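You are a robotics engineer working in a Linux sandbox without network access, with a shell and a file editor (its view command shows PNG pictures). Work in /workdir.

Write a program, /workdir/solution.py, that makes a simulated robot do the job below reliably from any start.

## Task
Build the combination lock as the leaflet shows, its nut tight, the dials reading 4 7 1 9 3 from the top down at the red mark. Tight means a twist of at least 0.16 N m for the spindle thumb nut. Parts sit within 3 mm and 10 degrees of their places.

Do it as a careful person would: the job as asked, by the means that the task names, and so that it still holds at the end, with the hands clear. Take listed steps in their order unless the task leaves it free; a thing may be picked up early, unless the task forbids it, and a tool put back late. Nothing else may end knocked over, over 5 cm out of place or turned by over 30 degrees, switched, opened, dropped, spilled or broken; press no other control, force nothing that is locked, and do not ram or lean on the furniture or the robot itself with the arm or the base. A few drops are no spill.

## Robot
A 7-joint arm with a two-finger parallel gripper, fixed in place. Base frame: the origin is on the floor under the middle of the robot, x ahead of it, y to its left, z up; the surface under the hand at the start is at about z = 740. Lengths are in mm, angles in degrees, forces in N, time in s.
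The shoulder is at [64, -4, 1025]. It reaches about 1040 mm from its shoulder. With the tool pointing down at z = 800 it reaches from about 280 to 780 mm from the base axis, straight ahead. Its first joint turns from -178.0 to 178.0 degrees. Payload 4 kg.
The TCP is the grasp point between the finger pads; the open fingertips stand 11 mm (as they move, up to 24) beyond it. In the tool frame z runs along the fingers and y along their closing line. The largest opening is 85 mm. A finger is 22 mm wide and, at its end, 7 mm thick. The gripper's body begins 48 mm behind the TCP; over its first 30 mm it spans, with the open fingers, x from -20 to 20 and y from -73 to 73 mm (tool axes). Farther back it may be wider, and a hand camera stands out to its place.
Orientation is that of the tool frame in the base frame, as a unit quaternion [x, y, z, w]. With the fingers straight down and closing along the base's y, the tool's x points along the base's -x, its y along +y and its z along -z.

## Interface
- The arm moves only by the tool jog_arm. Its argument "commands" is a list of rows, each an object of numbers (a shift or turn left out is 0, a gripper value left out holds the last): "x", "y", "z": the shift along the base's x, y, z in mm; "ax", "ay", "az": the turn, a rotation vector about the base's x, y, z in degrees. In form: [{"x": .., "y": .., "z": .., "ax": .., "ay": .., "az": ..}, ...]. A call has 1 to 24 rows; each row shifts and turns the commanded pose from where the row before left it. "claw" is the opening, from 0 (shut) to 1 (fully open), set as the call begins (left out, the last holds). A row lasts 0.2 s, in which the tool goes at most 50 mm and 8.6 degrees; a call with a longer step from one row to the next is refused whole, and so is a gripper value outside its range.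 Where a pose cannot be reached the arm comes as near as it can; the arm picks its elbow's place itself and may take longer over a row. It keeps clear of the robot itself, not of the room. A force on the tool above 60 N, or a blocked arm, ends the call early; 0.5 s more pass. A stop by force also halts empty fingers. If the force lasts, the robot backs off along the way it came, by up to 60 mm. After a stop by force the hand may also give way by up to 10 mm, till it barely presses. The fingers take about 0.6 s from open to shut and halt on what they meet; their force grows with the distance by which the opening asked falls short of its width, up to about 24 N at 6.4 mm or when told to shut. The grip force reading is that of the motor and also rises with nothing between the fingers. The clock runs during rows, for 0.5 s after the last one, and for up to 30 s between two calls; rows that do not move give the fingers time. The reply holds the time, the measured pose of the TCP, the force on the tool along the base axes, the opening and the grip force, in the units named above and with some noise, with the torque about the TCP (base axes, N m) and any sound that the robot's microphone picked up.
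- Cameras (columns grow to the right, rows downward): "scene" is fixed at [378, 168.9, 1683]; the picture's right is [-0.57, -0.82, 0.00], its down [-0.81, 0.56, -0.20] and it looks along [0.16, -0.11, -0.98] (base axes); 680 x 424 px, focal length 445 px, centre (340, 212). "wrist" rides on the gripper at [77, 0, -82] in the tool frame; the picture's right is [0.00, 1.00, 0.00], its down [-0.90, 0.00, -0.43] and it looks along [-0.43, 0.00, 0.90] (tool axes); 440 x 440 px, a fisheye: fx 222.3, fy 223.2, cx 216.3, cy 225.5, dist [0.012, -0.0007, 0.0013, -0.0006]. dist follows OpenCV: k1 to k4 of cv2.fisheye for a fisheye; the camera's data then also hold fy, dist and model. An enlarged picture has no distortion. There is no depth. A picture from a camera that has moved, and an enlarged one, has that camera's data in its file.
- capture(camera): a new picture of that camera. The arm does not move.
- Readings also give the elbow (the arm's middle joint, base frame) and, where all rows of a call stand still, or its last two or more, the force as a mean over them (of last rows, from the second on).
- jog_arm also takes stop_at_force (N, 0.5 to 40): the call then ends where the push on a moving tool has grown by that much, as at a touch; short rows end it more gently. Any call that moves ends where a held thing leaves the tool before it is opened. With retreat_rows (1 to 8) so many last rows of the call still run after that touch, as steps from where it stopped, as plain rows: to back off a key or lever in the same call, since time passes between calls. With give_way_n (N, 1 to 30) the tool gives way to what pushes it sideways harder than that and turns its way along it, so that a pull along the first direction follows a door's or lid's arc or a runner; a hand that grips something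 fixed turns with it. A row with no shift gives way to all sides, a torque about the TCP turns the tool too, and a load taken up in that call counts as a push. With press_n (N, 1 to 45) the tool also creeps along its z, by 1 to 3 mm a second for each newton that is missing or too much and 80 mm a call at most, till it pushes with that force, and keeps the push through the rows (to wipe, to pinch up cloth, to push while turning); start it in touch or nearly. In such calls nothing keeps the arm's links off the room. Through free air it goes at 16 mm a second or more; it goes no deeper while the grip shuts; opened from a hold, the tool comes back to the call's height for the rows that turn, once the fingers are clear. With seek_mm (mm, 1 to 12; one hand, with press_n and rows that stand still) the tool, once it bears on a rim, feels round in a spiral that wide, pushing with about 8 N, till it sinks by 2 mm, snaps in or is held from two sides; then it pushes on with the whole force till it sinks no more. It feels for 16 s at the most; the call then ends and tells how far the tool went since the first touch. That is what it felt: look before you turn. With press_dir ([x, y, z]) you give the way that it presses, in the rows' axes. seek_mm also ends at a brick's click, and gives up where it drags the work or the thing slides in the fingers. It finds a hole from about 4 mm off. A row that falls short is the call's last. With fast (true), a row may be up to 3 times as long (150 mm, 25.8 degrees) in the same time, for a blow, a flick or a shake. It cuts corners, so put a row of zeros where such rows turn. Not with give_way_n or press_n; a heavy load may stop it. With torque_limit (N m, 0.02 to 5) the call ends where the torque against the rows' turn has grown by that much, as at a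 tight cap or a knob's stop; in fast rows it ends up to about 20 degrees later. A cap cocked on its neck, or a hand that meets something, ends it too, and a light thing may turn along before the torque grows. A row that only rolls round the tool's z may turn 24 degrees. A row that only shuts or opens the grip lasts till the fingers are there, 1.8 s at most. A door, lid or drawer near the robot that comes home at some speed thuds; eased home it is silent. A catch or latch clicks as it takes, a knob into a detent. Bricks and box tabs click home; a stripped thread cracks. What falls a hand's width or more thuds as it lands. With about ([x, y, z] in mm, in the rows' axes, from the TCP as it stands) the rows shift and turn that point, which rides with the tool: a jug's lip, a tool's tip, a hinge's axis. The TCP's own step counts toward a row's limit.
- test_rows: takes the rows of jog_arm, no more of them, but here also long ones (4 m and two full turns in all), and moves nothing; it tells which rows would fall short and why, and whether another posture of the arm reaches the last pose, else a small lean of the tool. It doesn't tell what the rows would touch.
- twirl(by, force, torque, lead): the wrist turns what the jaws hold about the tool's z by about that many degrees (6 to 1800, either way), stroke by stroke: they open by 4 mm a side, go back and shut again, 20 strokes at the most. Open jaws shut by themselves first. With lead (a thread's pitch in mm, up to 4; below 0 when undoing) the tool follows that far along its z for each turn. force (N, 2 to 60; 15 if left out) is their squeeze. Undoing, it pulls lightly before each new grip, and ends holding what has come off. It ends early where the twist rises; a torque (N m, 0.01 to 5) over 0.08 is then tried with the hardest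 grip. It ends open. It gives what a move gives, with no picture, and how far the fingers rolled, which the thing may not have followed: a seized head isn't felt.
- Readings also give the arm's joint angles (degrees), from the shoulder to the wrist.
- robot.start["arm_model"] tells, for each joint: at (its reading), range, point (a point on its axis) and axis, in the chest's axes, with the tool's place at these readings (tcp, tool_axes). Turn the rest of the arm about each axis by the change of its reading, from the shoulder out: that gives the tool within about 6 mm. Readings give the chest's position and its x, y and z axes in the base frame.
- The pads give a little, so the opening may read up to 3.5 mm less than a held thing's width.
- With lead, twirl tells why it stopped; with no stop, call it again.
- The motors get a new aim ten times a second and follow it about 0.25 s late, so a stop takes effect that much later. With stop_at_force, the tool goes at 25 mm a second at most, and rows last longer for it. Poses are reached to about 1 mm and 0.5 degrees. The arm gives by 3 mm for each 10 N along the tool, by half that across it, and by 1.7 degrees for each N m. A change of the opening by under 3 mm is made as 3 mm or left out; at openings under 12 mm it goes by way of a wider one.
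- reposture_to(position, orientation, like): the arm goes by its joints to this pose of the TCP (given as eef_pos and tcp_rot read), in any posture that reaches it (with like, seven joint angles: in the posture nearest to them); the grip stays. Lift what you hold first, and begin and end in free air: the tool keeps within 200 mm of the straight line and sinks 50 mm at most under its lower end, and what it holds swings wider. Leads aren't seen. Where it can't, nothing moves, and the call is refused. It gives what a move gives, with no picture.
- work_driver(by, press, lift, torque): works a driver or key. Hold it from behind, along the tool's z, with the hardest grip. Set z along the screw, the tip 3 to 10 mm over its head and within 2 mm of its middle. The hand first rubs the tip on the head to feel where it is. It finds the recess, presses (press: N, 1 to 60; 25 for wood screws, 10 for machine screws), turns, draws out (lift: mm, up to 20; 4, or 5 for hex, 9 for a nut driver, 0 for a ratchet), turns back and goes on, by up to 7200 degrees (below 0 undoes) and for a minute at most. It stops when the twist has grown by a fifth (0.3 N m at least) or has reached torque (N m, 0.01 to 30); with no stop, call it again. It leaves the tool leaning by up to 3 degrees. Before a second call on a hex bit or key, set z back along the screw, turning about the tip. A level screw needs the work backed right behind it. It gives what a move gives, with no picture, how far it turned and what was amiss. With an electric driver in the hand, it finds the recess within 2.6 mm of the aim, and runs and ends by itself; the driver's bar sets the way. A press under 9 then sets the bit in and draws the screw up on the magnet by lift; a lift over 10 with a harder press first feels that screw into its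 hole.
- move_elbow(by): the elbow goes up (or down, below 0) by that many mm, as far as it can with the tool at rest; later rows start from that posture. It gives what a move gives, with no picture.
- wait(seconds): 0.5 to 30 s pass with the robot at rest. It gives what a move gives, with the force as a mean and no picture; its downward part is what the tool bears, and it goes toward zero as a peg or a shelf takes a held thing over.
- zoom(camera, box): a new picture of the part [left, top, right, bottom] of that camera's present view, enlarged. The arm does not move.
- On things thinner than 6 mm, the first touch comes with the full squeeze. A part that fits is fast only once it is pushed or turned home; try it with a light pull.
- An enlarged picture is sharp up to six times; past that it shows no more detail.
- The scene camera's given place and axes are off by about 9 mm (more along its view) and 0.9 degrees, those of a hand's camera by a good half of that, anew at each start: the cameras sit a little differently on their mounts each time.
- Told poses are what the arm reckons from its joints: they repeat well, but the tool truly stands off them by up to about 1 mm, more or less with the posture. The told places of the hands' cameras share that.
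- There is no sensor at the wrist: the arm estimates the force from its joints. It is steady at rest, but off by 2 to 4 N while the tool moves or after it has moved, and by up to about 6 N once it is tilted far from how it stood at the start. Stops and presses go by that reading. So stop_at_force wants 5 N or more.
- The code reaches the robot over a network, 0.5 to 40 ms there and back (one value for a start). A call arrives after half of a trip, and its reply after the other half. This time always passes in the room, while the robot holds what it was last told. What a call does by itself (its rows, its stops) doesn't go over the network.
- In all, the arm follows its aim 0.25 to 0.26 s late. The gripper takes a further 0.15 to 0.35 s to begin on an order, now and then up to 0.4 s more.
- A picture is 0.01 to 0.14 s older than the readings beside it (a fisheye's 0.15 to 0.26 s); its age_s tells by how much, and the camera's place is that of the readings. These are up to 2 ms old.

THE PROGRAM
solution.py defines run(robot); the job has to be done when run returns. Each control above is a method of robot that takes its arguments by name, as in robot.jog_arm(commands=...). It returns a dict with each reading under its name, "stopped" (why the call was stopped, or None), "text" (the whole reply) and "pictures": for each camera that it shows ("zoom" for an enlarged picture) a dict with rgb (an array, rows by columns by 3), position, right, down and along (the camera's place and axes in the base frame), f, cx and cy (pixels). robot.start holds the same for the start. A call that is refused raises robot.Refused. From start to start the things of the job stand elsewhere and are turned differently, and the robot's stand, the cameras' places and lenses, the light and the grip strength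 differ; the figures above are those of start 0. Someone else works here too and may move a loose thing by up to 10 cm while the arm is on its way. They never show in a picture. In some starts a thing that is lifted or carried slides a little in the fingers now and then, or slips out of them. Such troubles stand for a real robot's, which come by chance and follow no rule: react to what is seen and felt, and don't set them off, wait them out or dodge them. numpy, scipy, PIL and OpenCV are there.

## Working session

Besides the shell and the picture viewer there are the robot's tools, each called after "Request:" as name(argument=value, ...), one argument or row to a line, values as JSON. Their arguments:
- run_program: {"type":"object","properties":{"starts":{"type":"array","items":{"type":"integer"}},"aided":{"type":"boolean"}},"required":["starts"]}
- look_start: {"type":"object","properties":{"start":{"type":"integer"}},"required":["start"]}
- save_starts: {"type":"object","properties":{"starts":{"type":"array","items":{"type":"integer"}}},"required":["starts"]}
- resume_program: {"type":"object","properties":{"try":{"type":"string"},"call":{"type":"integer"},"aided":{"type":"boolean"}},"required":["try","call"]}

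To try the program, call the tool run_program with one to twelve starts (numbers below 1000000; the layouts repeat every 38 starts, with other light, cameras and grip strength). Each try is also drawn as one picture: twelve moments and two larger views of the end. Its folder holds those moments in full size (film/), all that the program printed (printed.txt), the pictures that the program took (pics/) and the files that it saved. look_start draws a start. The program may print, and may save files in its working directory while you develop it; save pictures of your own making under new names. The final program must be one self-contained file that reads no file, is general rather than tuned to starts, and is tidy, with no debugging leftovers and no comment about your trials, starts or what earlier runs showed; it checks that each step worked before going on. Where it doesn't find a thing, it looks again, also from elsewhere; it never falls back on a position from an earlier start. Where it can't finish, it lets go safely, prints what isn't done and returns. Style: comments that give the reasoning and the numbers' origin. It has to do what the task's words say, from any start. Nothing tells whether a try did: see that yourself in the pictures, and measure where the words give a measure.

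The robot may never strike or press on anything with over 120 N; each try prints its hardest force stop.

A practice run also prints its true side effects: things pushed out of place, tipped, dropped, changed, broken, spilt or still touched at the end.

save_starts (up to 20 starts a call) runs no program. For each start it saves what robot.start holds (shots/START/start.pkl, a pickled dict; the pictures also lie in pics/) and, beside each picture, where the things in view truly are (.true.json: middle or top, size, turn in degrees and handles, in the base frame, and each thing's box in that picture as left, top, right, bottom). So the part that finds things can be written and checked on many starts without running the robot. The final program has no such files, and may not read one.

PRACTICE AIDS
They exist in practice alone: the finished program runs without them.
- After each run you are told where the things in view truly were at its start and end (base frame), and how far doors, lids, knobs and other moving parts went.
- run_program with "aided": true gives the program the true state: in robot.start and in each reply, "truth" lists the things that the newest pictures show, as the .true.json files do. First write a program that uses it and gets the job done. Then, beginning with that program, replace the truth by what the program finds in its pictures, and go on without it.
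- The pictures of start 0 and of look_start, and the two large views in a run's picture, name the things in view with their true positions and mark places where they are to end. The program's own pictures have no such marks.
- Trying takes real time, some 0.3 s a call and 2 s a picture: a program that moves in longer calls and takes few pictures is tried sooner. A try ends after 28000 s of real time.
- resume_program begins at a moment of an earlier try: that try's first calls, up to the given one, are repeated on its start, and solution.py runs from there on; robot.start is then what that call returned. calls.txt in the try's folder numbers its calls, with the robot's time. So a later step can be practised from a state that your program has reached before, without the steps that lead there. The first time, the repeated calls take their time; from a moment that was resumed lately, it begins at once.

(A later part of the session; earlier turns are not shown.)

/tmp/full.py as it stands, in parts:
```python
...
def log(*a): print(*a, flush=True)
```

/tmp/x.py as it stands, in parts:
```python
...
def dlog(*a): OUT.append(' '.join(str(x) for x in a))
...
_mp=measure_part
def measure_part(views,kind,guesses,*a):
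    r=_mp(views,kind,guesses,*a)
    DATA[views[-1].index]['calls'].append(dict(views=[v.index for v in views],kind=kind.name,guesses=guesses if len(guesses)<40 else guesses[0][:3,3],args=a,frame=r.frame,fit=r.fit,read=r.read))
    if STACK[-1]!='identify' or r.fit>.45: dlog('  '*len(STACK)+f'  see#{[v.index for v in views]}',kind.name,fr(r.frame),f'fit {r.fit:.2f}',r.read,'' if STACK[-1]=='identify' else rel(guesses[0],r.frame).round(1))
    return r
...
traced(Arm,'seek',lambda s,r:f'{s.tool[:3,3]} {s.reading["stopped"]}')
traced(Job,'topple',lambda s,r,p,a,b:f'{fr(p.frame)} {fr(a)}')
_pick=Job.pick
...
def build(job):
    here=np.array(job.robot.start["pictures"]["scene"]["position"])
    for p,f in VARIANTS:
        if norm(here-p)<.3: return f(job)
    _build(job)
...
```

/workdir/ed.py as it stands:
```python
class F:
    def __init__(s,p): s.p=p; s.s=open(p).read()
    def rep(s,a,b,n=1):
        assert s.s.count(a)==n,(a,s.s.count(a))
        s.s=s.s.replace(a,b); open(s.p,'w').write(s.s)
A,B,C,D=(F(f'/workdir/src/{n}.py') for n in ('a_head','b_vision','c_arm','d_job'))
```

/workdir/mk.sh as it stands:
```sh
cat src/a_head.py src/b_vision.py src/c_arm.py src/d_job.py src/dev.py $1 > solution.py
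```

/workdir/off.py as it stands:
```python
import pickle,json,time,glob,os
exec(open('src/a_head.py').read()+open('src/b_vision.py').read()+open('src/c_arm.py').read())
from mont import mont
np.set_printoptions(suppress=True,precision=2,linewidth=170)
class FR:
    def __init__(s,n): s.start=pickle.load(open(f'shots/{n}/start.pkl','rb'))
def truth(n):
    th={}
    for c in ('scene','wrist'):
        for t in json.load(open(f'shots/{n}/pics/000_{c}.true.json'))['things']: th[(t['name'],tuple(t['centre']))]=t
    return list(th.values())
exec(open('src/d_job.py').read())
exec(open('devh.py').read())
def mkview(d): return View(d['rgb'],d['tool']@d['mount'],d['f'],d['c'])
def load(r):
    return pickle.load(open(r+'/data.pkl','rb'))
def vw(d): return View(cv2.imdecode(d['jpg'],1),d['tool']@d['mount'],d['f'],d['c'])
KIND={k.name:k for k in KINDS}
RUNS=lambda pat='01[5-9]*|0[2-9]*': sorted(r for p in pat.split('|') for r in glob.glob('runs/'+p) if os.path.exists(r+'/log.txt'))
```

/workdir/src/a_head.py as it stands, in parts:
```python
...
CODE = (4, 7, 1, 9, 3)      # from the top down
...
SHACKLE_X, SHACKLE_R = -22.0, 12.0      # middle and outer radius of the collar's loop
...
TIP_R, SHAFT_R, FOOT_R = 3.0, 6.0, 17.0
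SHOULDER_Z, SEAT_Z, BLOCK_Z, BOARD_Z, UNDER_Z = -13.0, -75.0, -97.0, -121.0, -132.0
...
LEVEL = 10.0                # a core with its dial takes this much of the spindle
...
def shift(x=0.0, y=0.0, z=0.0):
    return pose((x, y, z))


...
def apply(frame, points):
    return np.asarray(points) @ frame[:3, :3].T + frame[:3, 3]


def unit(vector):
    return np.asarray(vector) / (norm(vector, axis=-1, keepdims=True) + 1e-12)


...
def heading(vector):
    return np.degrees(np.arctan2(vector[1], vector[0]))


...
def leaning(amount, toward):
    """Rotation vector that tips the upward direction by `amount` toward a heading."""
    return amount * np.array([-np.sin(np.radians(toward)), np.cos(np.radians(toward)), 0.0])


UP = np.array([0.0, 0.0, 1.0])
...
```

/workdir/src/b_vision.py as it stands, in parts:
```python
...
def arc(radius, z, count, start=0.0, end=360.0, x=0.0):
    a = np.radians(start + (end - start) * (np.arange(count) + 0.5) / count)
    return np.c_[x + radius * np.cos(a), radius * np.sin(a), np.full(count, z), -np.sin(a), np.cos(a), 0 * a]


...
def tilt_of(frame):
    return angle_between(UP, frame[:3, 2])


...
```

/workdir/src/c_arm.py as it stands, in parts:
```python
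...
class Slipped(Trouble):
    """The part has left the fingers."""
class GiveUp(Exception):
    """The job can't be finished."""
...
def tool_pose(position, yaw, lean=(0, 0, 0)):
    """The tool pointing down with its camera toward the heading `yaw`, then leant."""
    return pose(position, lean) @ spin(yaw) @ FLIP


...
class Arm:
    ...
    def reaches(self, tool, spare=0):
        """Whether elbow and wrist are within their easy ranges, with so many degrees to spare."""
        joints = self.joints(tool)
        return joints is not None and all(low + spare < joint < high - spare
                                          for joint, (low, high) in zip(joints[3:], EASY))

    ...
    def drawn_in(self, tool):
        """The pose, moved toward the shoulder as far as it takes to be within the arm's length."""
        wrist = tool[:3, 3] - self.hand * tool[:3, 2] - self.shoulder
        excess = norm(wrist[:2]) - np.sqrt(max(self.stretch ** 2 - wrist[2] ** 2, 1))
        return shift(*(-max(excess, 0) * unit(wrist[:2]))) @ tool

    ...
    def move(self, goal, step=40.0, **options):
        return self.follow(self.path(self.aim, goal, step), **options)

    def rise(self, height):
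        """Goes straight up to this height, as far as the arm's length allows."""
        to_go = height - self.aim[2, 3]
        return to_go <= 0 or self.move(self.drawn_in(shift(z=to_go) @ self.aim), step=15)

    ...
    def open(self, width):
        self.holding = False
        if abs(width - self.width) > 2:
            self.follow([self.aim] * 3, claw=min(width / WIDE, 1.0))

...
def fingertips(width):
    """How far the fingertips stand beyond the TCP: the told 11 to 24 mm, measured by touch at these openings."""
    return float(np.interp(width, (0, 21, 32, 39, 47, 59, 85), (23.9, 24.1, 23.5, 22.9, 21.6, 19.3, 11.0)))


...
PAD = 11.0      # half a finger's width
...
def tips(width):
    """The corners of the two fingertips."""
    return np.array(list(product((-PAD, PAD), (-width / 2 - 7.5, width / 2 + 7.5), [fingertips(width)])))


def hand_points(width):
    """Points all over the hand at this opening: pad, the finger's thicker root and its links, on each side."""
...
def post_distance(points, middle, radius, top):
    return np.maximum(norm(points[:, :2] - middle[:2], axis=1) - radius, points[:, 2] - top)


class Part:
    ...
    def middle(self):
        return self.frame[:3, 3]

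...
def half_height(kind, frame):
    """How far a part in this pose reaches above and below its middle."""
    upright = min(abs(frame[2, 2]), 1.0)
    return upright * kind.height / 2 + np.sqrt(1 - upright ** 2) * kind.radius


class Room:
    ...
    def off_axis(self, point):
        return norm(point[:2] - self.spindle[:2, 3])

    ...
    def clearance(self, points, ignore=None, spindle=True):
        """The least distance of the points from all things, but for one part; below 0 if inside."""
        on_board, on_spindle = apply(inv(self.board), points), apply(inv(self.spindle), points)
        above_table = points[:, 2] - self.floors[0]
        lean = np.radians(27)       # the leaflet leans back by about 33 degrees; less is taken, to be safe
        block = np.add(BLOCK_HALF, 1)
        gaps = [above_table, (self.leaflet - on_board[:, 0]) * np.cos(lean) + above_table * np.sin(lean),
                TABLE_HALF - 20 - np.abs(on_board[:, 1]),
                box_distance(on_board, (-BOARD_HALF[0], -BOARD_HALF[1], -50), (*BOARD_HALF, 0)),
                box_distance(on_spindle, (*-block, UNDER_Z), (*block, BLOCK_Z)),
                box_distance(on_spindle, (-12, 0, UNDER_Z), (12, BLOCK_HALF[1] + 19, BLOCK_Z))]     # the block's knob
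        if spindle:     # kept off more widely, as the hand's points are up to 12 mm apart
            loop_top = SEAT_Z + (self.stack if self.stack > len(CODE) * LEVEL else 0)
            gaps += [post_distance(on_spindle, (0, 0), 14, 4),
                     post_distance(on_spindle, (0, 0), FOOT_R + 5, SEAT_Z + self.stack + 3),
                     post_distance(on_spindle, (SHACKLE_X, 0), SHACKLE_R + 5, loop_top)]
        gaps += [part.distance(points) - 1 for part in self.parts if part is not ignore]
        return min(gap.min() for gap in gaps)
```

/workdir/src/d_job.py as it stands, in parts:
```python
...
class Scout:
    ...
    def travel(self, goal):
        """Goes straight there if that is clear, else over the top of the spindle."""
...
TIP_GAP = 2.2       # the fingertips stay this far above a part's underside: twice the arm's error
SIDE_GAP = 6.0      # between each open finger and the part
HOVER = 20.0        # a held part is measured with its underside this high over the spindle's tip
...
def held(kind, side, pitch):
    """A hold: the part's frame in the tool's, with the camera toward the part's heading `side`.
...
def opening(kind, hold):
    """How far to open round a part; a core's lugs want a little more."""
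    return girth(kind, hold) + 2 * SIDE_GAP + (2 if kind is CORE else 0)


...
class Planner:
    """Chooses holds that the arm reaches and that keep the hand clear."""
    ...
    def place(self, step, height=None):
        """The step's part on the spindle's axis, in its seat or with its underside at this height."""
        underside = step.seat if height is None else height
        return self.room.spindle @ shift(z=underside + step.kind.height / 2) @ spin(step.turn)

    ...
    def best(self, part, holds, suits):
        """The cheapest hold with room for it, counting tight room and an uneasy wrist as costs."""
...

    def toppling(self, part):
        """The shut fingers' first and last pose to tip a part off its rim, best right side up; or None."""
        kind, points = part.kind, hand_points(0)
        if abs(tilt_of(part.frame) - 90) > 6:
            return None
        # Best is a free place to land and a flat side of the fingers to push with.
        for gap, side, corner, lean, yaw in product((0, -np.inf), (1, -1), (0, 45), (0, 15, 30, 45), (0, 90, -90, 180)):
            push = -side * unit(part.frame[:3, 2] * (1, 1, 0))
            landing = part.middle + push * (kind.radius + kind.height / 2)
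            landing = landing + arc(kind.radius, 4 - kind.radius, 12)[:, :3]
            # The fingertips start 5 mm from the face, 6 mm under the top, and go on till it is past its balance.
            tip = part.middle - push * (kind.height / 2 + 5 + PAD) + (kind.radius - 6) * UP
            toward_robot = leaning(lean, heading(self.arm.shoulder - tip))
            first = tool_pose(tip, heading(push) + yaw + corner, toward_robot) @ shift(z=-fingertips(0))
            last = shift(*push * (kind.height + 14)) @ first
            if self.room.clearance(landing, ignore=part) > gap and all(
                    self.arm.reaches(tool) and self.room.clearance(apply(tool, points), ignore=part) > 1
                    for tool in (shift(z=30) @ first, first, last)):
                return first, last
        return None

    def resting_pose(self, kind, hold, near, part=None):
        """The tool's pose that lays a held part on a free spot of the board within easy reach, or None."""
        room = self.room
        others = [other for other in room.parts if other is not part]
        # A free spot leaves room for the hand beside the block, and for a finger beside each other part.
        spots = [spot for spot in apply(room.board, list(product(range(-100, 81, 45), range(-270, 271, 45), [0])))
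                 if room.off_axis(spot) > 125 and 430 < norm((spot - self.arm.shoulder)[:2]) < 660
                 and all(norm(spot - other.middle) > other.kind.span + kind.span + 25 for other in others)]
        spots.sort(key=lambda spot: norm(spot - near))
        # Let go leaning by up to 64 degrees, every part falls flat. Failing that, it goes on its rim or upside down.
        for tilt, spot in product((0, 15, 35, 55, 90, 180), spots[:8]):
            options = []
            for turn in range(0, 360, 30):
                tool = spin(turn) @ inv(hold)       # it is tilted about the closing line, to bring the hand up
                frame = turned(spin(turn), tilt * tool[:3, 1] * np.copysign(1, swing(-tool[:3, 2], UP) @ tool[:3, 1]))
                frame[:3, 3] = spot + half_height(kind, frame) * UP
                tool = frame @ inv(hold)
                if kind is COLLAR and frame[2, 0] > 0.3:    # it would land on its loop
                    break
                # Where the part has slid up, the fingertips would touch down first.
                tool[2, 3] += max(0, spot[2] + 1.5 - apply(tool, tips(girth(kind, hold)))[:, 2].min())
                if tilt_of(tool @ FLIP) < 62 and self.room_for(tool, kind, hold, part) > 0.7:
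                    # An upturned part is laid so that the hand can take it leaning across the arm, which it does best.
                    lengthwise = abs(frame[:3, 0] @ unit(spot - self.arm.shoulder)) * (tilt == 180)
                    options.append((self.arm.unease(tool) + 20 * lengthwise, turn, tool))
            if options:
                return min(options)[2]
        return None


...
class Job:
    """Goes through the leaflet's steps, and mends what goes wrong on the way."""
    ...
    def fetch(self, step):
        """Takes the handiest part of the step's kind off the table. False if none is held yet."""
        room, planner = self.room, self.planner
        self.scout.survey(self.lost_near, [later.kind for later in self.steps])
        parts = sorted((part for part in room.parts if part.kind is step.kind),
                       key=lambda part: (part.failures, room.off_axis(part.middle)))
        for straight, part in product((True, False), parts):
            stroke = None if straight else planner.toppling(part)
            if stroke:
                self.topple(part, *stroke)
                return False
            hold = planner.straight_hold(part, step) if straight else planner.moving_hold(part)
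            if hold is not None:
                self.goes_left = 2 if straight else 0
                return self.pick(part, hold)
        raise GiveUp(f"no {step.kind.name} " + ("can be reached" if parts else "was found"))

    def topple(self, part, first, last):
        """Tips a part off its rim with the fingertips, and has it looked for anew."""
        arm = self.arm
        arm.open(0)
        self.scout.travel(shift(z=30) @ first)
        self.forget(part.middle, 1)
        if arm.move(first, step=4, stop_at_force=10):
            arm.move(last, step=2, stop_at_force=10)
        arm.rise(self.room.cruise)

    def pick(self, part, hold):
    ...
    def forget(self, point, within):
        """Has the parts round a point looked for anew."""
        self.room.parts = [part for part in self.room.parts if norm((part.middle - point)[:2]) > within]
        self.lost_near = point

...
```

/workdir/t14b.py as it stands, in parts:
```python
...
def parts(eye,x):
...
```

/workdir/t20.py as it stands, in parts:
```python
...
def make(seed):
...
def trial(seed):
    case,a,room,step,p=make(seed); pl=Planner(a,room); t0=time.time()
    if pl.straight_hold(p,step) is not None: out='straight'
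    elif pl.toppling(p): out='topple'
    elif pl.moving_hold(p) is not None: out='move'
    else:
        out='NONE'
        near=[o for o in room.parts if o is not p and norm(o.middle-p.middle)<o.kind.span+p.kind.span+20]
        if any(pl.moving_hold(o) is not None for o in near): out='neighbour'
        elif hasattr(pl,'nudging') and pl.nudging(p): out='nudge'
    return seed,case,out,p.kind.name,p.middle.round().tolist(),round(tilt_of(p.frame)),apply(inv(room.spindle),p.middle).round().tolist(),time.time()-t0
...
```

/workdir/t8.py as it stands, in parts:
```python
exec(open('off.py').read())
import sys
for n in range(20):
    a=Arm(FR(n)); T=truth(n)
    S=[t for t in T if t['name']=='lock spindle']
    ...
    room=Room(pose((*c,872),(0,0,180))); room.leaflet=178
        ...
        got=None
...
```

```bash
cd /workdir && cat > /tmp/ed4.py <<'EOF'
exec(open('/workdir/ed.py').read())
a=D.s.index('    def toppling(self, part):'); b=D.s.index('        # Let go leaning by up to 64')
D.rep(D.s[a:b],'''    def stroke(self, part, start, push):
        """The shut fingers' first and last pose for a push from a point, or None. Their flat sides push best."""
        points, underside = hand_points(0), part.middle[2] - half_height(part.kind, part.frame)
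        outward = heading(start - self.room.spindle[:3, 3])
        sides = (heading(self.arm.shoulder - start), outward, outward + 60, outward - 60)
        leans = [np.zeros(3)] + [leaning(lean, toward) for lean, toward in product((15, 30, 45), sides)]
        for corner, lean, yaw in product((0, 45), leans, (0, 90, -90, 180)):
            first = tool_pose(start, heading(push) + yaw + corner, lean) @ shift(z=-fingertips(0))
            first[2, 3] += max(0, underside + TIP_GAP - apply(first, tips(0))[:, 2].min())
            way = [shift(*step) @ first for step in (30 * UP, *np.linspace(0 * push, push, 6))]
            if all(self.arm.reaches(tool) and self.room.clearance(apply(tool, points), part) > 1 for tool in way):
                return first, way[-1]
        return None

    def toppling(self, part):
        """A stroke that tips a part off its rim, best onto a free place and right side up; or None."""
        kind = part.kind
        if abs(tilt_of(part.frame) - 90) > 6:
            return None
        for gap, side in product((0, -np.inf), (1, -1)):
            push = -side * unit(part.frame[:3, 2] * (1, 1, 0))
            landing = part.middle + push * (kind.radius + kind.height / 2)
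            if self.room.clearance(landing + arc(kind.radius, 4 - kind.radius, 12)[:, :3], part) > gap:
                # The fingertips start 5 mm from the face, 6 mm under the top, and go on till it is past its balance.
                start = part.middle - push * (kind.height / 2 + 5 + PAD) + (kind.radius - 6) * UP
                stroke = self.stroke(part, start, push * (kind.height + 14))
                if stroke:
                    return stroke
        return None

    def shoving(self, part):
        """A stroke that slides a hemmed-in part some 35 mm, toward a free spot as far as things allow; or None."""
        room, kind, spots = self.room, part.kind, self.free_spots(part.kind, part)
        rim = apply(part.frame, arc(kind.radius, 0, 16)[:, :3])
        gap = min(room.clearance(rim, part), 0) - 1     # it may slide along what it touches, but not into it
        pushes = arc(1, 0, 24, -7.5, 352.5)[:, :3] @ room.spindle[:3, :3].T     # four of them along the block's sides
        for push in sorted(pushes, key=lambda push: min((norm(part.middle + 35 * push - s) for s in spots), default=0)):
            if all(room.clearance(rim + far * push, part) > gap for far in (8, 20, 35)):
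                behind_it = max((part.middle - middle) @ push + radius for middle, radius in part.posts) + PAD + 6
                start = part.middle - behind_it * push - half_height(kind, part.frame) * UP
                for aside in (0, 5, -5):
                    stroke = self.stroke(part, start + aside * np.cross(UP, push), (35 + 6) * push)
                    if stroke:
                        return stroke
        return None

    def free_spots(self, kind, part):
        """Spots of the board in easy reach, with room for the hand beside the block and a finger beside other parts."""
        room = self.room
        others = [other for other in room.parts if other is not part]
        return [spot for spot in apply(room.board, list(product(range(-100, 81, 45), range(-270, 271, 45), [0])))
                if room.off_axis(spot) > 125 and 430 < norm((spot - self.arm.shoulder)[:2]) < 660
                and all(norm(spot - other.middle) > other.kind.span + kind.span + 25 for other in others)]

    def resting_pose(self, kind, hold, near, part=None):
        """The tool's pose that lays a held part on a free spot, or None."""
        spots = sorted(self.free_spots(kind, part), key=lambda spot: norm(spot - near))
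''')
D.rep('''                self.topple(part, *stroke)
                return False
            hold = planner''','''                return self.push(part, *stroke)
            hold = planner''')
D.rep('''        raise GiveUp(f"no {step.kind.name} " + (''','''        for part in parts:
            stroke = planner.shoving(part)
            if stroke:
                return self.push(part, *stroke)
        raise GiveUp(f"no {step.kind.name} " + (''')
D.rep('''    def topple(self, part, first, last):
        """Tips a part off its rim with the fingertips, and has it looked for anew."""''','''    def push(self, part, first, last):
        """Topples or shoves a part with the fingertips, and has it looked for anew. False, as nothing is held."""''')
D.rep('''        self.forget(part.middle, 1)
        if arm.move(first, step=4, stop_at_force=10):
            arm.move(last, step=2, stop_at_force=10)
        arm.rise(self.room.cruise)
''','''        self.forget(part.middle, 60)        # it may take its neighbours along
        if arm.move(first, step=4, stop_at_force=10):
            arm.move(last, step=2, stop_at_force=10)
        arm.rise(self.room.cruise)
        return False
''')
EOF
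python /tmp/ed4.py; sed -i "s/        if any(pl.moving_hold(o) is not None for o in near): out='neighbour'/        if 0: pass/; s/hasattr(pl,'nudging') and pl.nudging(p)/pl.shoving(p)/" t20.py;  OMP_NUM_THREADS=1 timeout 570 python t20.py 400
```

```text
touch part {'move': 10, 'straight': 29, 'NONE': 1} 3s
touch block {'straight': 7, 'NONE': 4, 'nudge': 16, 'move': 13} 5s
touch edge {'straight': 19, 'move': 19, 'NONE': 2} 5s
lean edge {'move': 40} 1s
lean part {'move': 39, 'nudge': 1} 1s
on block {'move': 11, 'straight': 18, 'nudge': 8, 'NONE': 3} 8s
lean block {'move': 29, 'nudge': 7, 'NONE': 4} 4s
rim block {'topple': 35, 'NONE': 4, 'nudge': 1} 4s
rim edge {'topple': 40} 0s
rim part {'topple': 40} 0s
(11, 'touch block', 'NONE', 'dial', [694.0, 98.0, 756.0], 180, [-34.0, 72.0, -116.0])
(27, 'rim block', 'NONE', 'core', [633.0, 52.0, 762.0], 90, [-23.0, 68.0, -110.0])
(67, 'rim block', 'NONE', 'core', [720.0, 265.0, 762.0], 90, [-60.0, 5.0, -110.0])
(97, 'rim block', 'NONE', 'core', [719.0, 190.0, 762.0], 90, [-59.0, -20.0, -110.0])
(115, 'on block', 'NONE', 'core', [640.0, 127.0, 780.0], 0, [-30.0, -7.0, -92.0])
(146, 'lean block', 'NONE', 'dial', [583.0, 152.0, 767.0], 132, [27.0, 68.0, -105.0])
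(150, 'touch part', 'NONE', 'dial', [519.0, 192.0, 755.0], 180, [91.0, 28.0, -117.0])
(171, 'touch block', 'NONE', 'dial', [724.0, 274.0, 756.0], 180, [-64.0, -4.0, -116.0])
(172, 'touch edge', 'NONE', 'core', [445.0, 110.0, 745.0], 0, [165.0, 10.0, -127.0])
(195, 'on block', 'NONE', 'core', [637.0, 155.0, 780.0], 0, [-27.0, 15.0, -92.0])
(246, 'lean block', 'NONE', 'dial', [662.0, 97.0, 769.0], 70, [-52.0, 23.0, -103.0])
(265, 'on block', 'NONE', 'dial', [647.0, 126.0, 780.0], 0, [-37.0, -6.0, -92.0])
(266, 'lean block', 'NONE', 'core', [763.0, 207.0, 765.0], 73, [-53.0, 13.0, -107.0])
(267, 'rim block', 'NONE', 'core', [681.0, 148.0, 762.0], 90, [-21.0, 72.0, -110.0])
(281, 'touch block', 'NONE', 'dial', [543.0, 255.0, 756.0], 0, [67.0, 15.0, -116.0])
(301, 'touch block', 'NONE', 'core', [718.0, 239.0, 756.0], 0, [-58.0, -19.0, -116.0])
(322, 'touch edge', 'NONE', 'dial', [492.0, 201.0, 745.0], 180, [168.0, -31.0, -127.0])
(336, 'lean block', 'NONE', 'nut', [765.0, 221.0, 766.0], 111, [-55.0, -1.0, -106.0])
```

```bash
cd /workdir && cat > t22.py <<'EOF'
from t20 import *
import sys
for seed in map(int,sys.argv[1:]):
    case,a,room,step,p=make(seed); pl=Planner(a,room); log=[]
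    def stroke(part,start,push):
        points, underside = hand_points(0), part.middle[2] - half_height(part.kind, part.frame)
        outward = heading(start - room.spindle[:3, 3])
        sides = (heading(a.shoulder - start), outward, outward + 60, outward - 60)
        leans = [np.zeros(3)] + [leaning(lean, toward) for lean, toward in product((15, 30, 45), sides)]
        for corner, lean, yaw in product((0,), leans, (0, 90, -90, 180)):
            first = tool_pose(start, heading(push) + yaw + corner, lean) @ shift(z=-fingertips(0))
            first[2, 3] += max(0, underside + TIP_GAP - apply(first, tips(0))[:, 2].min())
            way = [shift(*step) @ first for step in (30 * UP, *np.linspace(0 * push, push, 6))]
            g=[room.clearance(apply(t,points),part) for t in way]; log.append((min(g),all(a.reaches(t) for t in way),way[int(np.argmin(g))],int(np.argmin(g)),round(heading(room.spindle[:3,:3].T@push)),round(norm(lean))))
    pl.stroke=stroke; pl.shoving(p)
    print(seed,case,p.kind.name,apply(inv(room.spindle),p.middle).round(),'dirs',sorted({l[4] for l in log}),'near',[(o.kind.name,apply(inv(room.spindle),o.middle)[:2].round().tolist()) for o in room.parts if o is not p and norm(o.middle-p.middle)<70])
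    if not log: continue
    log.sort(key=lambda l:-l[0]); ok=[l for l in log if l[1]]
    for b in (log[0],ok[0]) if ok else ():
        P=apply(b[2],hand_points(0)); i=min(range(len(P)),key=lambda i:room.clearance(P[i:i+1],p))
        print('    ',round(b[0],1),b[1],b[3:],hand_points(0)[i].round(),apply(inv(room.spindle),P[i]).round())
EOF
OMP_NUM_THREADS=1 timeout 570 python t22.py 11 27 67 115 150 171 172 195 246 265 281 301 322
```

```text
11 touch block dial [ -34.   72. -116.] dirs [45, 60, 75, 90, 105, 120, 135, 150, 165, 180] near []
     0.2 False (2, 45, 30) [11. -8. 24.] [ -44.   56. -107.]
     -0.8 True (3, 45, 30) [-11.  -4.  24.] [ -45.   54. -108.]
27 rim block core [ -23.   68. -110.] dirs [-165, 75, 90, 105, 120, 135, 150, 165, 180] near []
     -3.1 True (4, -165, 30) [-11.  -8.  24.] [  -7.   71. -112.]
     -3.1 True (4, -165, 30) [-11.  -8.  24.] [  -7.   71. -112.]
67 rim block core [ -60.    5. -110.] dirs [-165, -150, -135, -120, -105, -90, 90, 105, 120, 135, 150, 165, 180] near []
     2.2 False (1, 90, 15) [11. -8. 24.] [ -71.  -31. -119.]
     0.2 True (5, -90, 30) [-20.  39. -14.] [ -46.   55. -101.]
115 on block core [-30.  -7. -92.] dirs [-165, -150, -135, -120, -105, -90, -75, -60, -45, -30, -15, 45, 60, 75, 90, 105, 120, 135, 150, 165, 180] near []
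     -5.6 False (4, -45, 45) [ 6.  4. 24.] [-31.  -7. -83.]
     -9.2 True (5, 150, 30) [-11.  -8.  24.] [-23.  -5. -84.]
150 touch part dial [  91.   28. -117.] dirs [-135, 105, 120, 135] near [('collar', [122.0, -2.0]), ('nut', [118.0, 50.0])]
     -6.5 False (2, -135, 30) [ 0. -8. 24.] [ 111.   55. -116.]
     -6.5 True (2, -135, 30) [ 0.  8. 24.] [ 111.   55. -116.]
171 touch block dial [ -64.   -4. -116.] dirs [-165, -150, -135, -120, -105, -90, 90, 105, 120, 135, 150, 165, 180] near []
     2.2 False (1, 90, 15) [11. -8. 24.] [ -75.  -45. -119.]
     -3.4 True (6, -105, 15) [-64.   0. -81.] [-10.   2. -10.]
172 touch edge core [ 165.   10. -127.] dirs [-90, -75, -60, -45, -30, -15, 0, 15, 30, 45, 60] near [('nut', [146.0, 26.0])]
     2.2 False (1, 60, 45) [-11.   8.  24.] [ 164.  -17. -130.]
     -1.6 True (1, -90, 30) [11. 14. 14.] [ 159.   25. -114.]
195 on block core [-27.  15. -92.] dirs [-165, -150, 15, 30, 45, 60, 75, 90, 105, 120, 135, 150, 165, 180] near []
     -4.1 True (5, 15, 45) [-11.  -4.  24.] [-27.  12. -79.]
     -4.1 True (5, 15, 45) [-11.  -4.  24.] [-27.  12. -79.]
246 lean block dial [ -52.   23. -103.] dirs [-165, -150, -135, -120, -105, -90, 90, 105, 120, 135, 150, 165, 180] near []
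     1.6 False (1, 90, 30) [-11.  -8.  24.] [ -47.  -19. -108.]
     0.7 True (1, 90, 15) [-11.  -8.  24.] [ -46.  -19. -113.]
265 on block dial [-37.  -6. -92.] dirs [-165, -150, -135, -120, -105, -90, -75, -45, 60, 90, 120, 135, 150, 165, 180] near []
     -2.1 False (4, -75, 45) [11. -8. 24.] [-35.  -7. -85.]
     -6.9 True (6, 120, 15) [-11.  -8.  24.] [-31.  -4. -90.]
281 touch block dial [  67.   15. -116.] dirs [15, 30, 45, 60, 75, 90] near [('collar', [90.0, -18.0])]
     -0.0 True (2, 75, 15) [11.  0. 14.] [  73.  -12. -108.]
     -0.0 True (2, 75, 15) [11.  0. 14.] [  73.  -12. -108.]
301 touch block core [ -58.  -19. -116.] dirs [-165, -150, -135, -120, -105, -90, 90, 105, 120, 135, 150, 165, 180] near []
     2.2 False (1, 90, 15) [11. -8. 24.] [ -74.  -55. -119.]
     -3.8 True (5, -90, 30) [-20.  62. -14.] [ -42.   52. -107.]
322 touch edge dial [ 168.  -31. -127.] dirs [15, 30, 45, 60, 75, 90] near [('collar', [165.0, -69.0])]
     -4.9 False (1, 60, 45) [-11.   8.  24.] [ 144.  -46. -126.]
     -5.2 True (1, 30, 30) [11.  4. 24.] [ 143.  -64. -126.]
```

```bash
cd /workdir && cat > /tmp/ed5.py <<'EOF'
exec(open('/workdir/ed.py').read())
C.rep('''            loop_top = SEAT_Z + (self.stack if self.stack > len(CODE) * LEVEL else 0)
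            gaps += [post_distance(on_spindle, (0, 0), 14, 4),
                     post_distance(on_spindle, (0, 0), FOOT_R + 5, SEAT_Z + self.stack + 3),
                     post_distance(on_spindle, (SHACKLE_X, 0), SHACKLE_R + 5, loop_top)]
''','''            gaps += [post_distance(on_spindle, (0, 0), 14, 4),
                     post_distance(on_spindle, (0, 0), FOOT_R + 5, SEAT_Z + self.stack + 3)]
            if self.stack > len(CODE) * LEVEL:      # the collar is on
                gaps.append(post_distance(on_spindle, (SHACKLE_X, 0), SHACKLE_R + 5, SEAT_Z + self.stack))
''')
a=D.s.index('    def shoving(self, part):'); b=D.s.index('    def free_spots')
D.rep(D.s[a:b],'''    def shoving(self, part):
        """A stroke that slides a hemmed-in part toward a free spot, as nearly as things allow; or None."""
        room, kind, spots = self.room, part.kind, self.free_spots(part.kind, part)
        rim = apply(part.frame, arc(kind.radius, 0, 16)[:, :3])
        gap = min(room.clearance(rim, part), 0) - 1     # it may slide along what it touches, but not into it
        ways = sorted(arc(1, 0, 24, -7.5, 352.5)[:, :3] @ room.spindle[:3, :3].T,      # some along the block's sides
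                      key=lambda way: min((norm(part.middle + 35 * way - spot) for spot in spots), default=0))
        for far, way, aside in product((35, 15), ways, (0, 5, -5, 9, -9)):
            if all(room.clearance(rim + share * far * way, part) > gap for share in (0.3, 0.6, 1)):
                back = max((part.middle - middle) @ way + radius for middle, radius in part.posts) + PAD + SIDE_GAP
                start = part.middle - back * way + aside * np.cross(UP, way) - half_height(kind, part.frame) * UP
                stroke = self.stroke(part, start, (SIDE_GAP + far) * way)
                if stroke:
                    return stroke
        return None

''')
EOF
python /tmp/ed5.py;  OMP_NUM_THREADS=1 timeout 570 python t20.py 400
```

```text
touch part {'move': 10, 'straight': 29, 'NONE': 1} 7s
touch block {'straight': 7, 'nudge': 18, 'move': 14, 'NONE': 1} 8s
touch edge {'straight': 19, 'move': 19, 'nudge': 1, 'NONE': 1} 9s
lean edge {'move': 40} 1s
lean part {'move': 39, 'nudge': 1} 1s
on block {'move': 10, 'straight': 24, 'nudge': 6} 3s
lean block {'move': 29, 'nudge': 11} 7s
rim block {'topple': 35, 'nudge': 5} 9s
rim edge {'topple': 40} 0s
rim part {'topple': 40} 0s
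(150, 'touch part', 'NONE', 'dial', [519.0, 192.0, 755.0], 180, [91.0, 28.0, -117.0])
(281, 'touch block', 'NONE', 'dial', [543.0, 255.0, 756.0], 0, [67.0, 15.0, -116.0])
(322, 'touch edge', 'NONE', 'dial', [492.0, 201.0, 745.0], 180, [168.0, -31.0, -127.0])
```

```bash
cd /workdir && cat > /tmp/ed6.py <<'EOF'
exec(open('/workdir/ed.py').read())
D.rep('''        for part in parts:
            stroke = planner.shoving(part)
''','''        neighbours = [other for other in room.parts if any(0 < norm(other.middle - part.middle) < 60 for part in parts)]
        for part in parts + neighbours:     # none can be taken as it lies, so room is made
            stroke = planner.shoving(part)
''')
EOF
python /tmp/ed6.py; sed -i "s/traced(Job,'topple',lambda s,r,p,a,b:f'{fr(p.frame)} {fr(a)}')/traced(Job,'push',lambda s,r,p,a,b:f'{p.kind.name} {fr(p.frame)} by {(b-a)[:3,3].round()} lean {tilt_of(a@FLIP):.0f}')/; s/def measure_part(views,kind,guesses,\*a):/def measure_part(views,kind,guesses,*a,**k):/; s/r=_mp(views,kind,guesses,\*a)/r=_mp(views,kind,guesses,*a,**k)/" devrun.py
cat > e20.py <<'EOF'
# each part is let go once over an awkward place
_put=Job.put_on; DROPPED=set(); RNG=[]
def put_on(job,step):
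    arm,room=job.arm,job.room
    if not RNG: RNG.append(np.random.default_rng(int(abs(job.robot.start['pictures']['scene']['position'][0])*1000)))
    rng=RNG[0]
    if step.name in DROPPED: return _put(job,step)
    DROPPED.add(step.name); u=rng.random(); a=rng.uniform(0,2*np.pi); d=np.array([np.cos(a),np.sin(a),0])
    near=[p for p in room.parts if norm((p.middle-arm.shoulder)[:2])<760]
    if u<.55 or (u<.8 and not near): P=room.spindle[:3,3]+d*rng.uniform(25,80); what='block'
    elif u<.8: P=near[rng.integers(len(near))].middle+d*rng.uniform(8,30); what='part'
    else: P=apply(room.board,(-150+rng.uniform(-15,10),rng.uniform(-150,150),0)); what='edge'
    tool=job.planner.place(step,HOVER)@inv(job.hold); tool=shift(*(P-room.spindle[:3,3])[:2])@tool
    job.scout.travel(arm.drawn_in(tool))
    dlog('DROP',step.name,what,((arm.tool@job.hold)[:3,3]-room.spindle[:3,3]).round(),'t',arm.reading['clock'])
    arm.open(opening(step.kind,job.hold)); arm.open(0)
    raise Slipped('let go')
Job.put_on=put_on
import builtins
def print(*a,**k):
    if 'let go' not in str(a[0]): builtins.print(*a,**k)
EOF
cat devrun.py e20.py > /tmp/x.py; sh mk.sh /tmp/x.py; python -c "import solution"; OMP_NUM_THREADS=1 python t8.py | cut -c1-150 | grep -c None; OMP_NUM_THREADS=1 python t16.py | grep -v "topple side" | head
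```

```text
0
```

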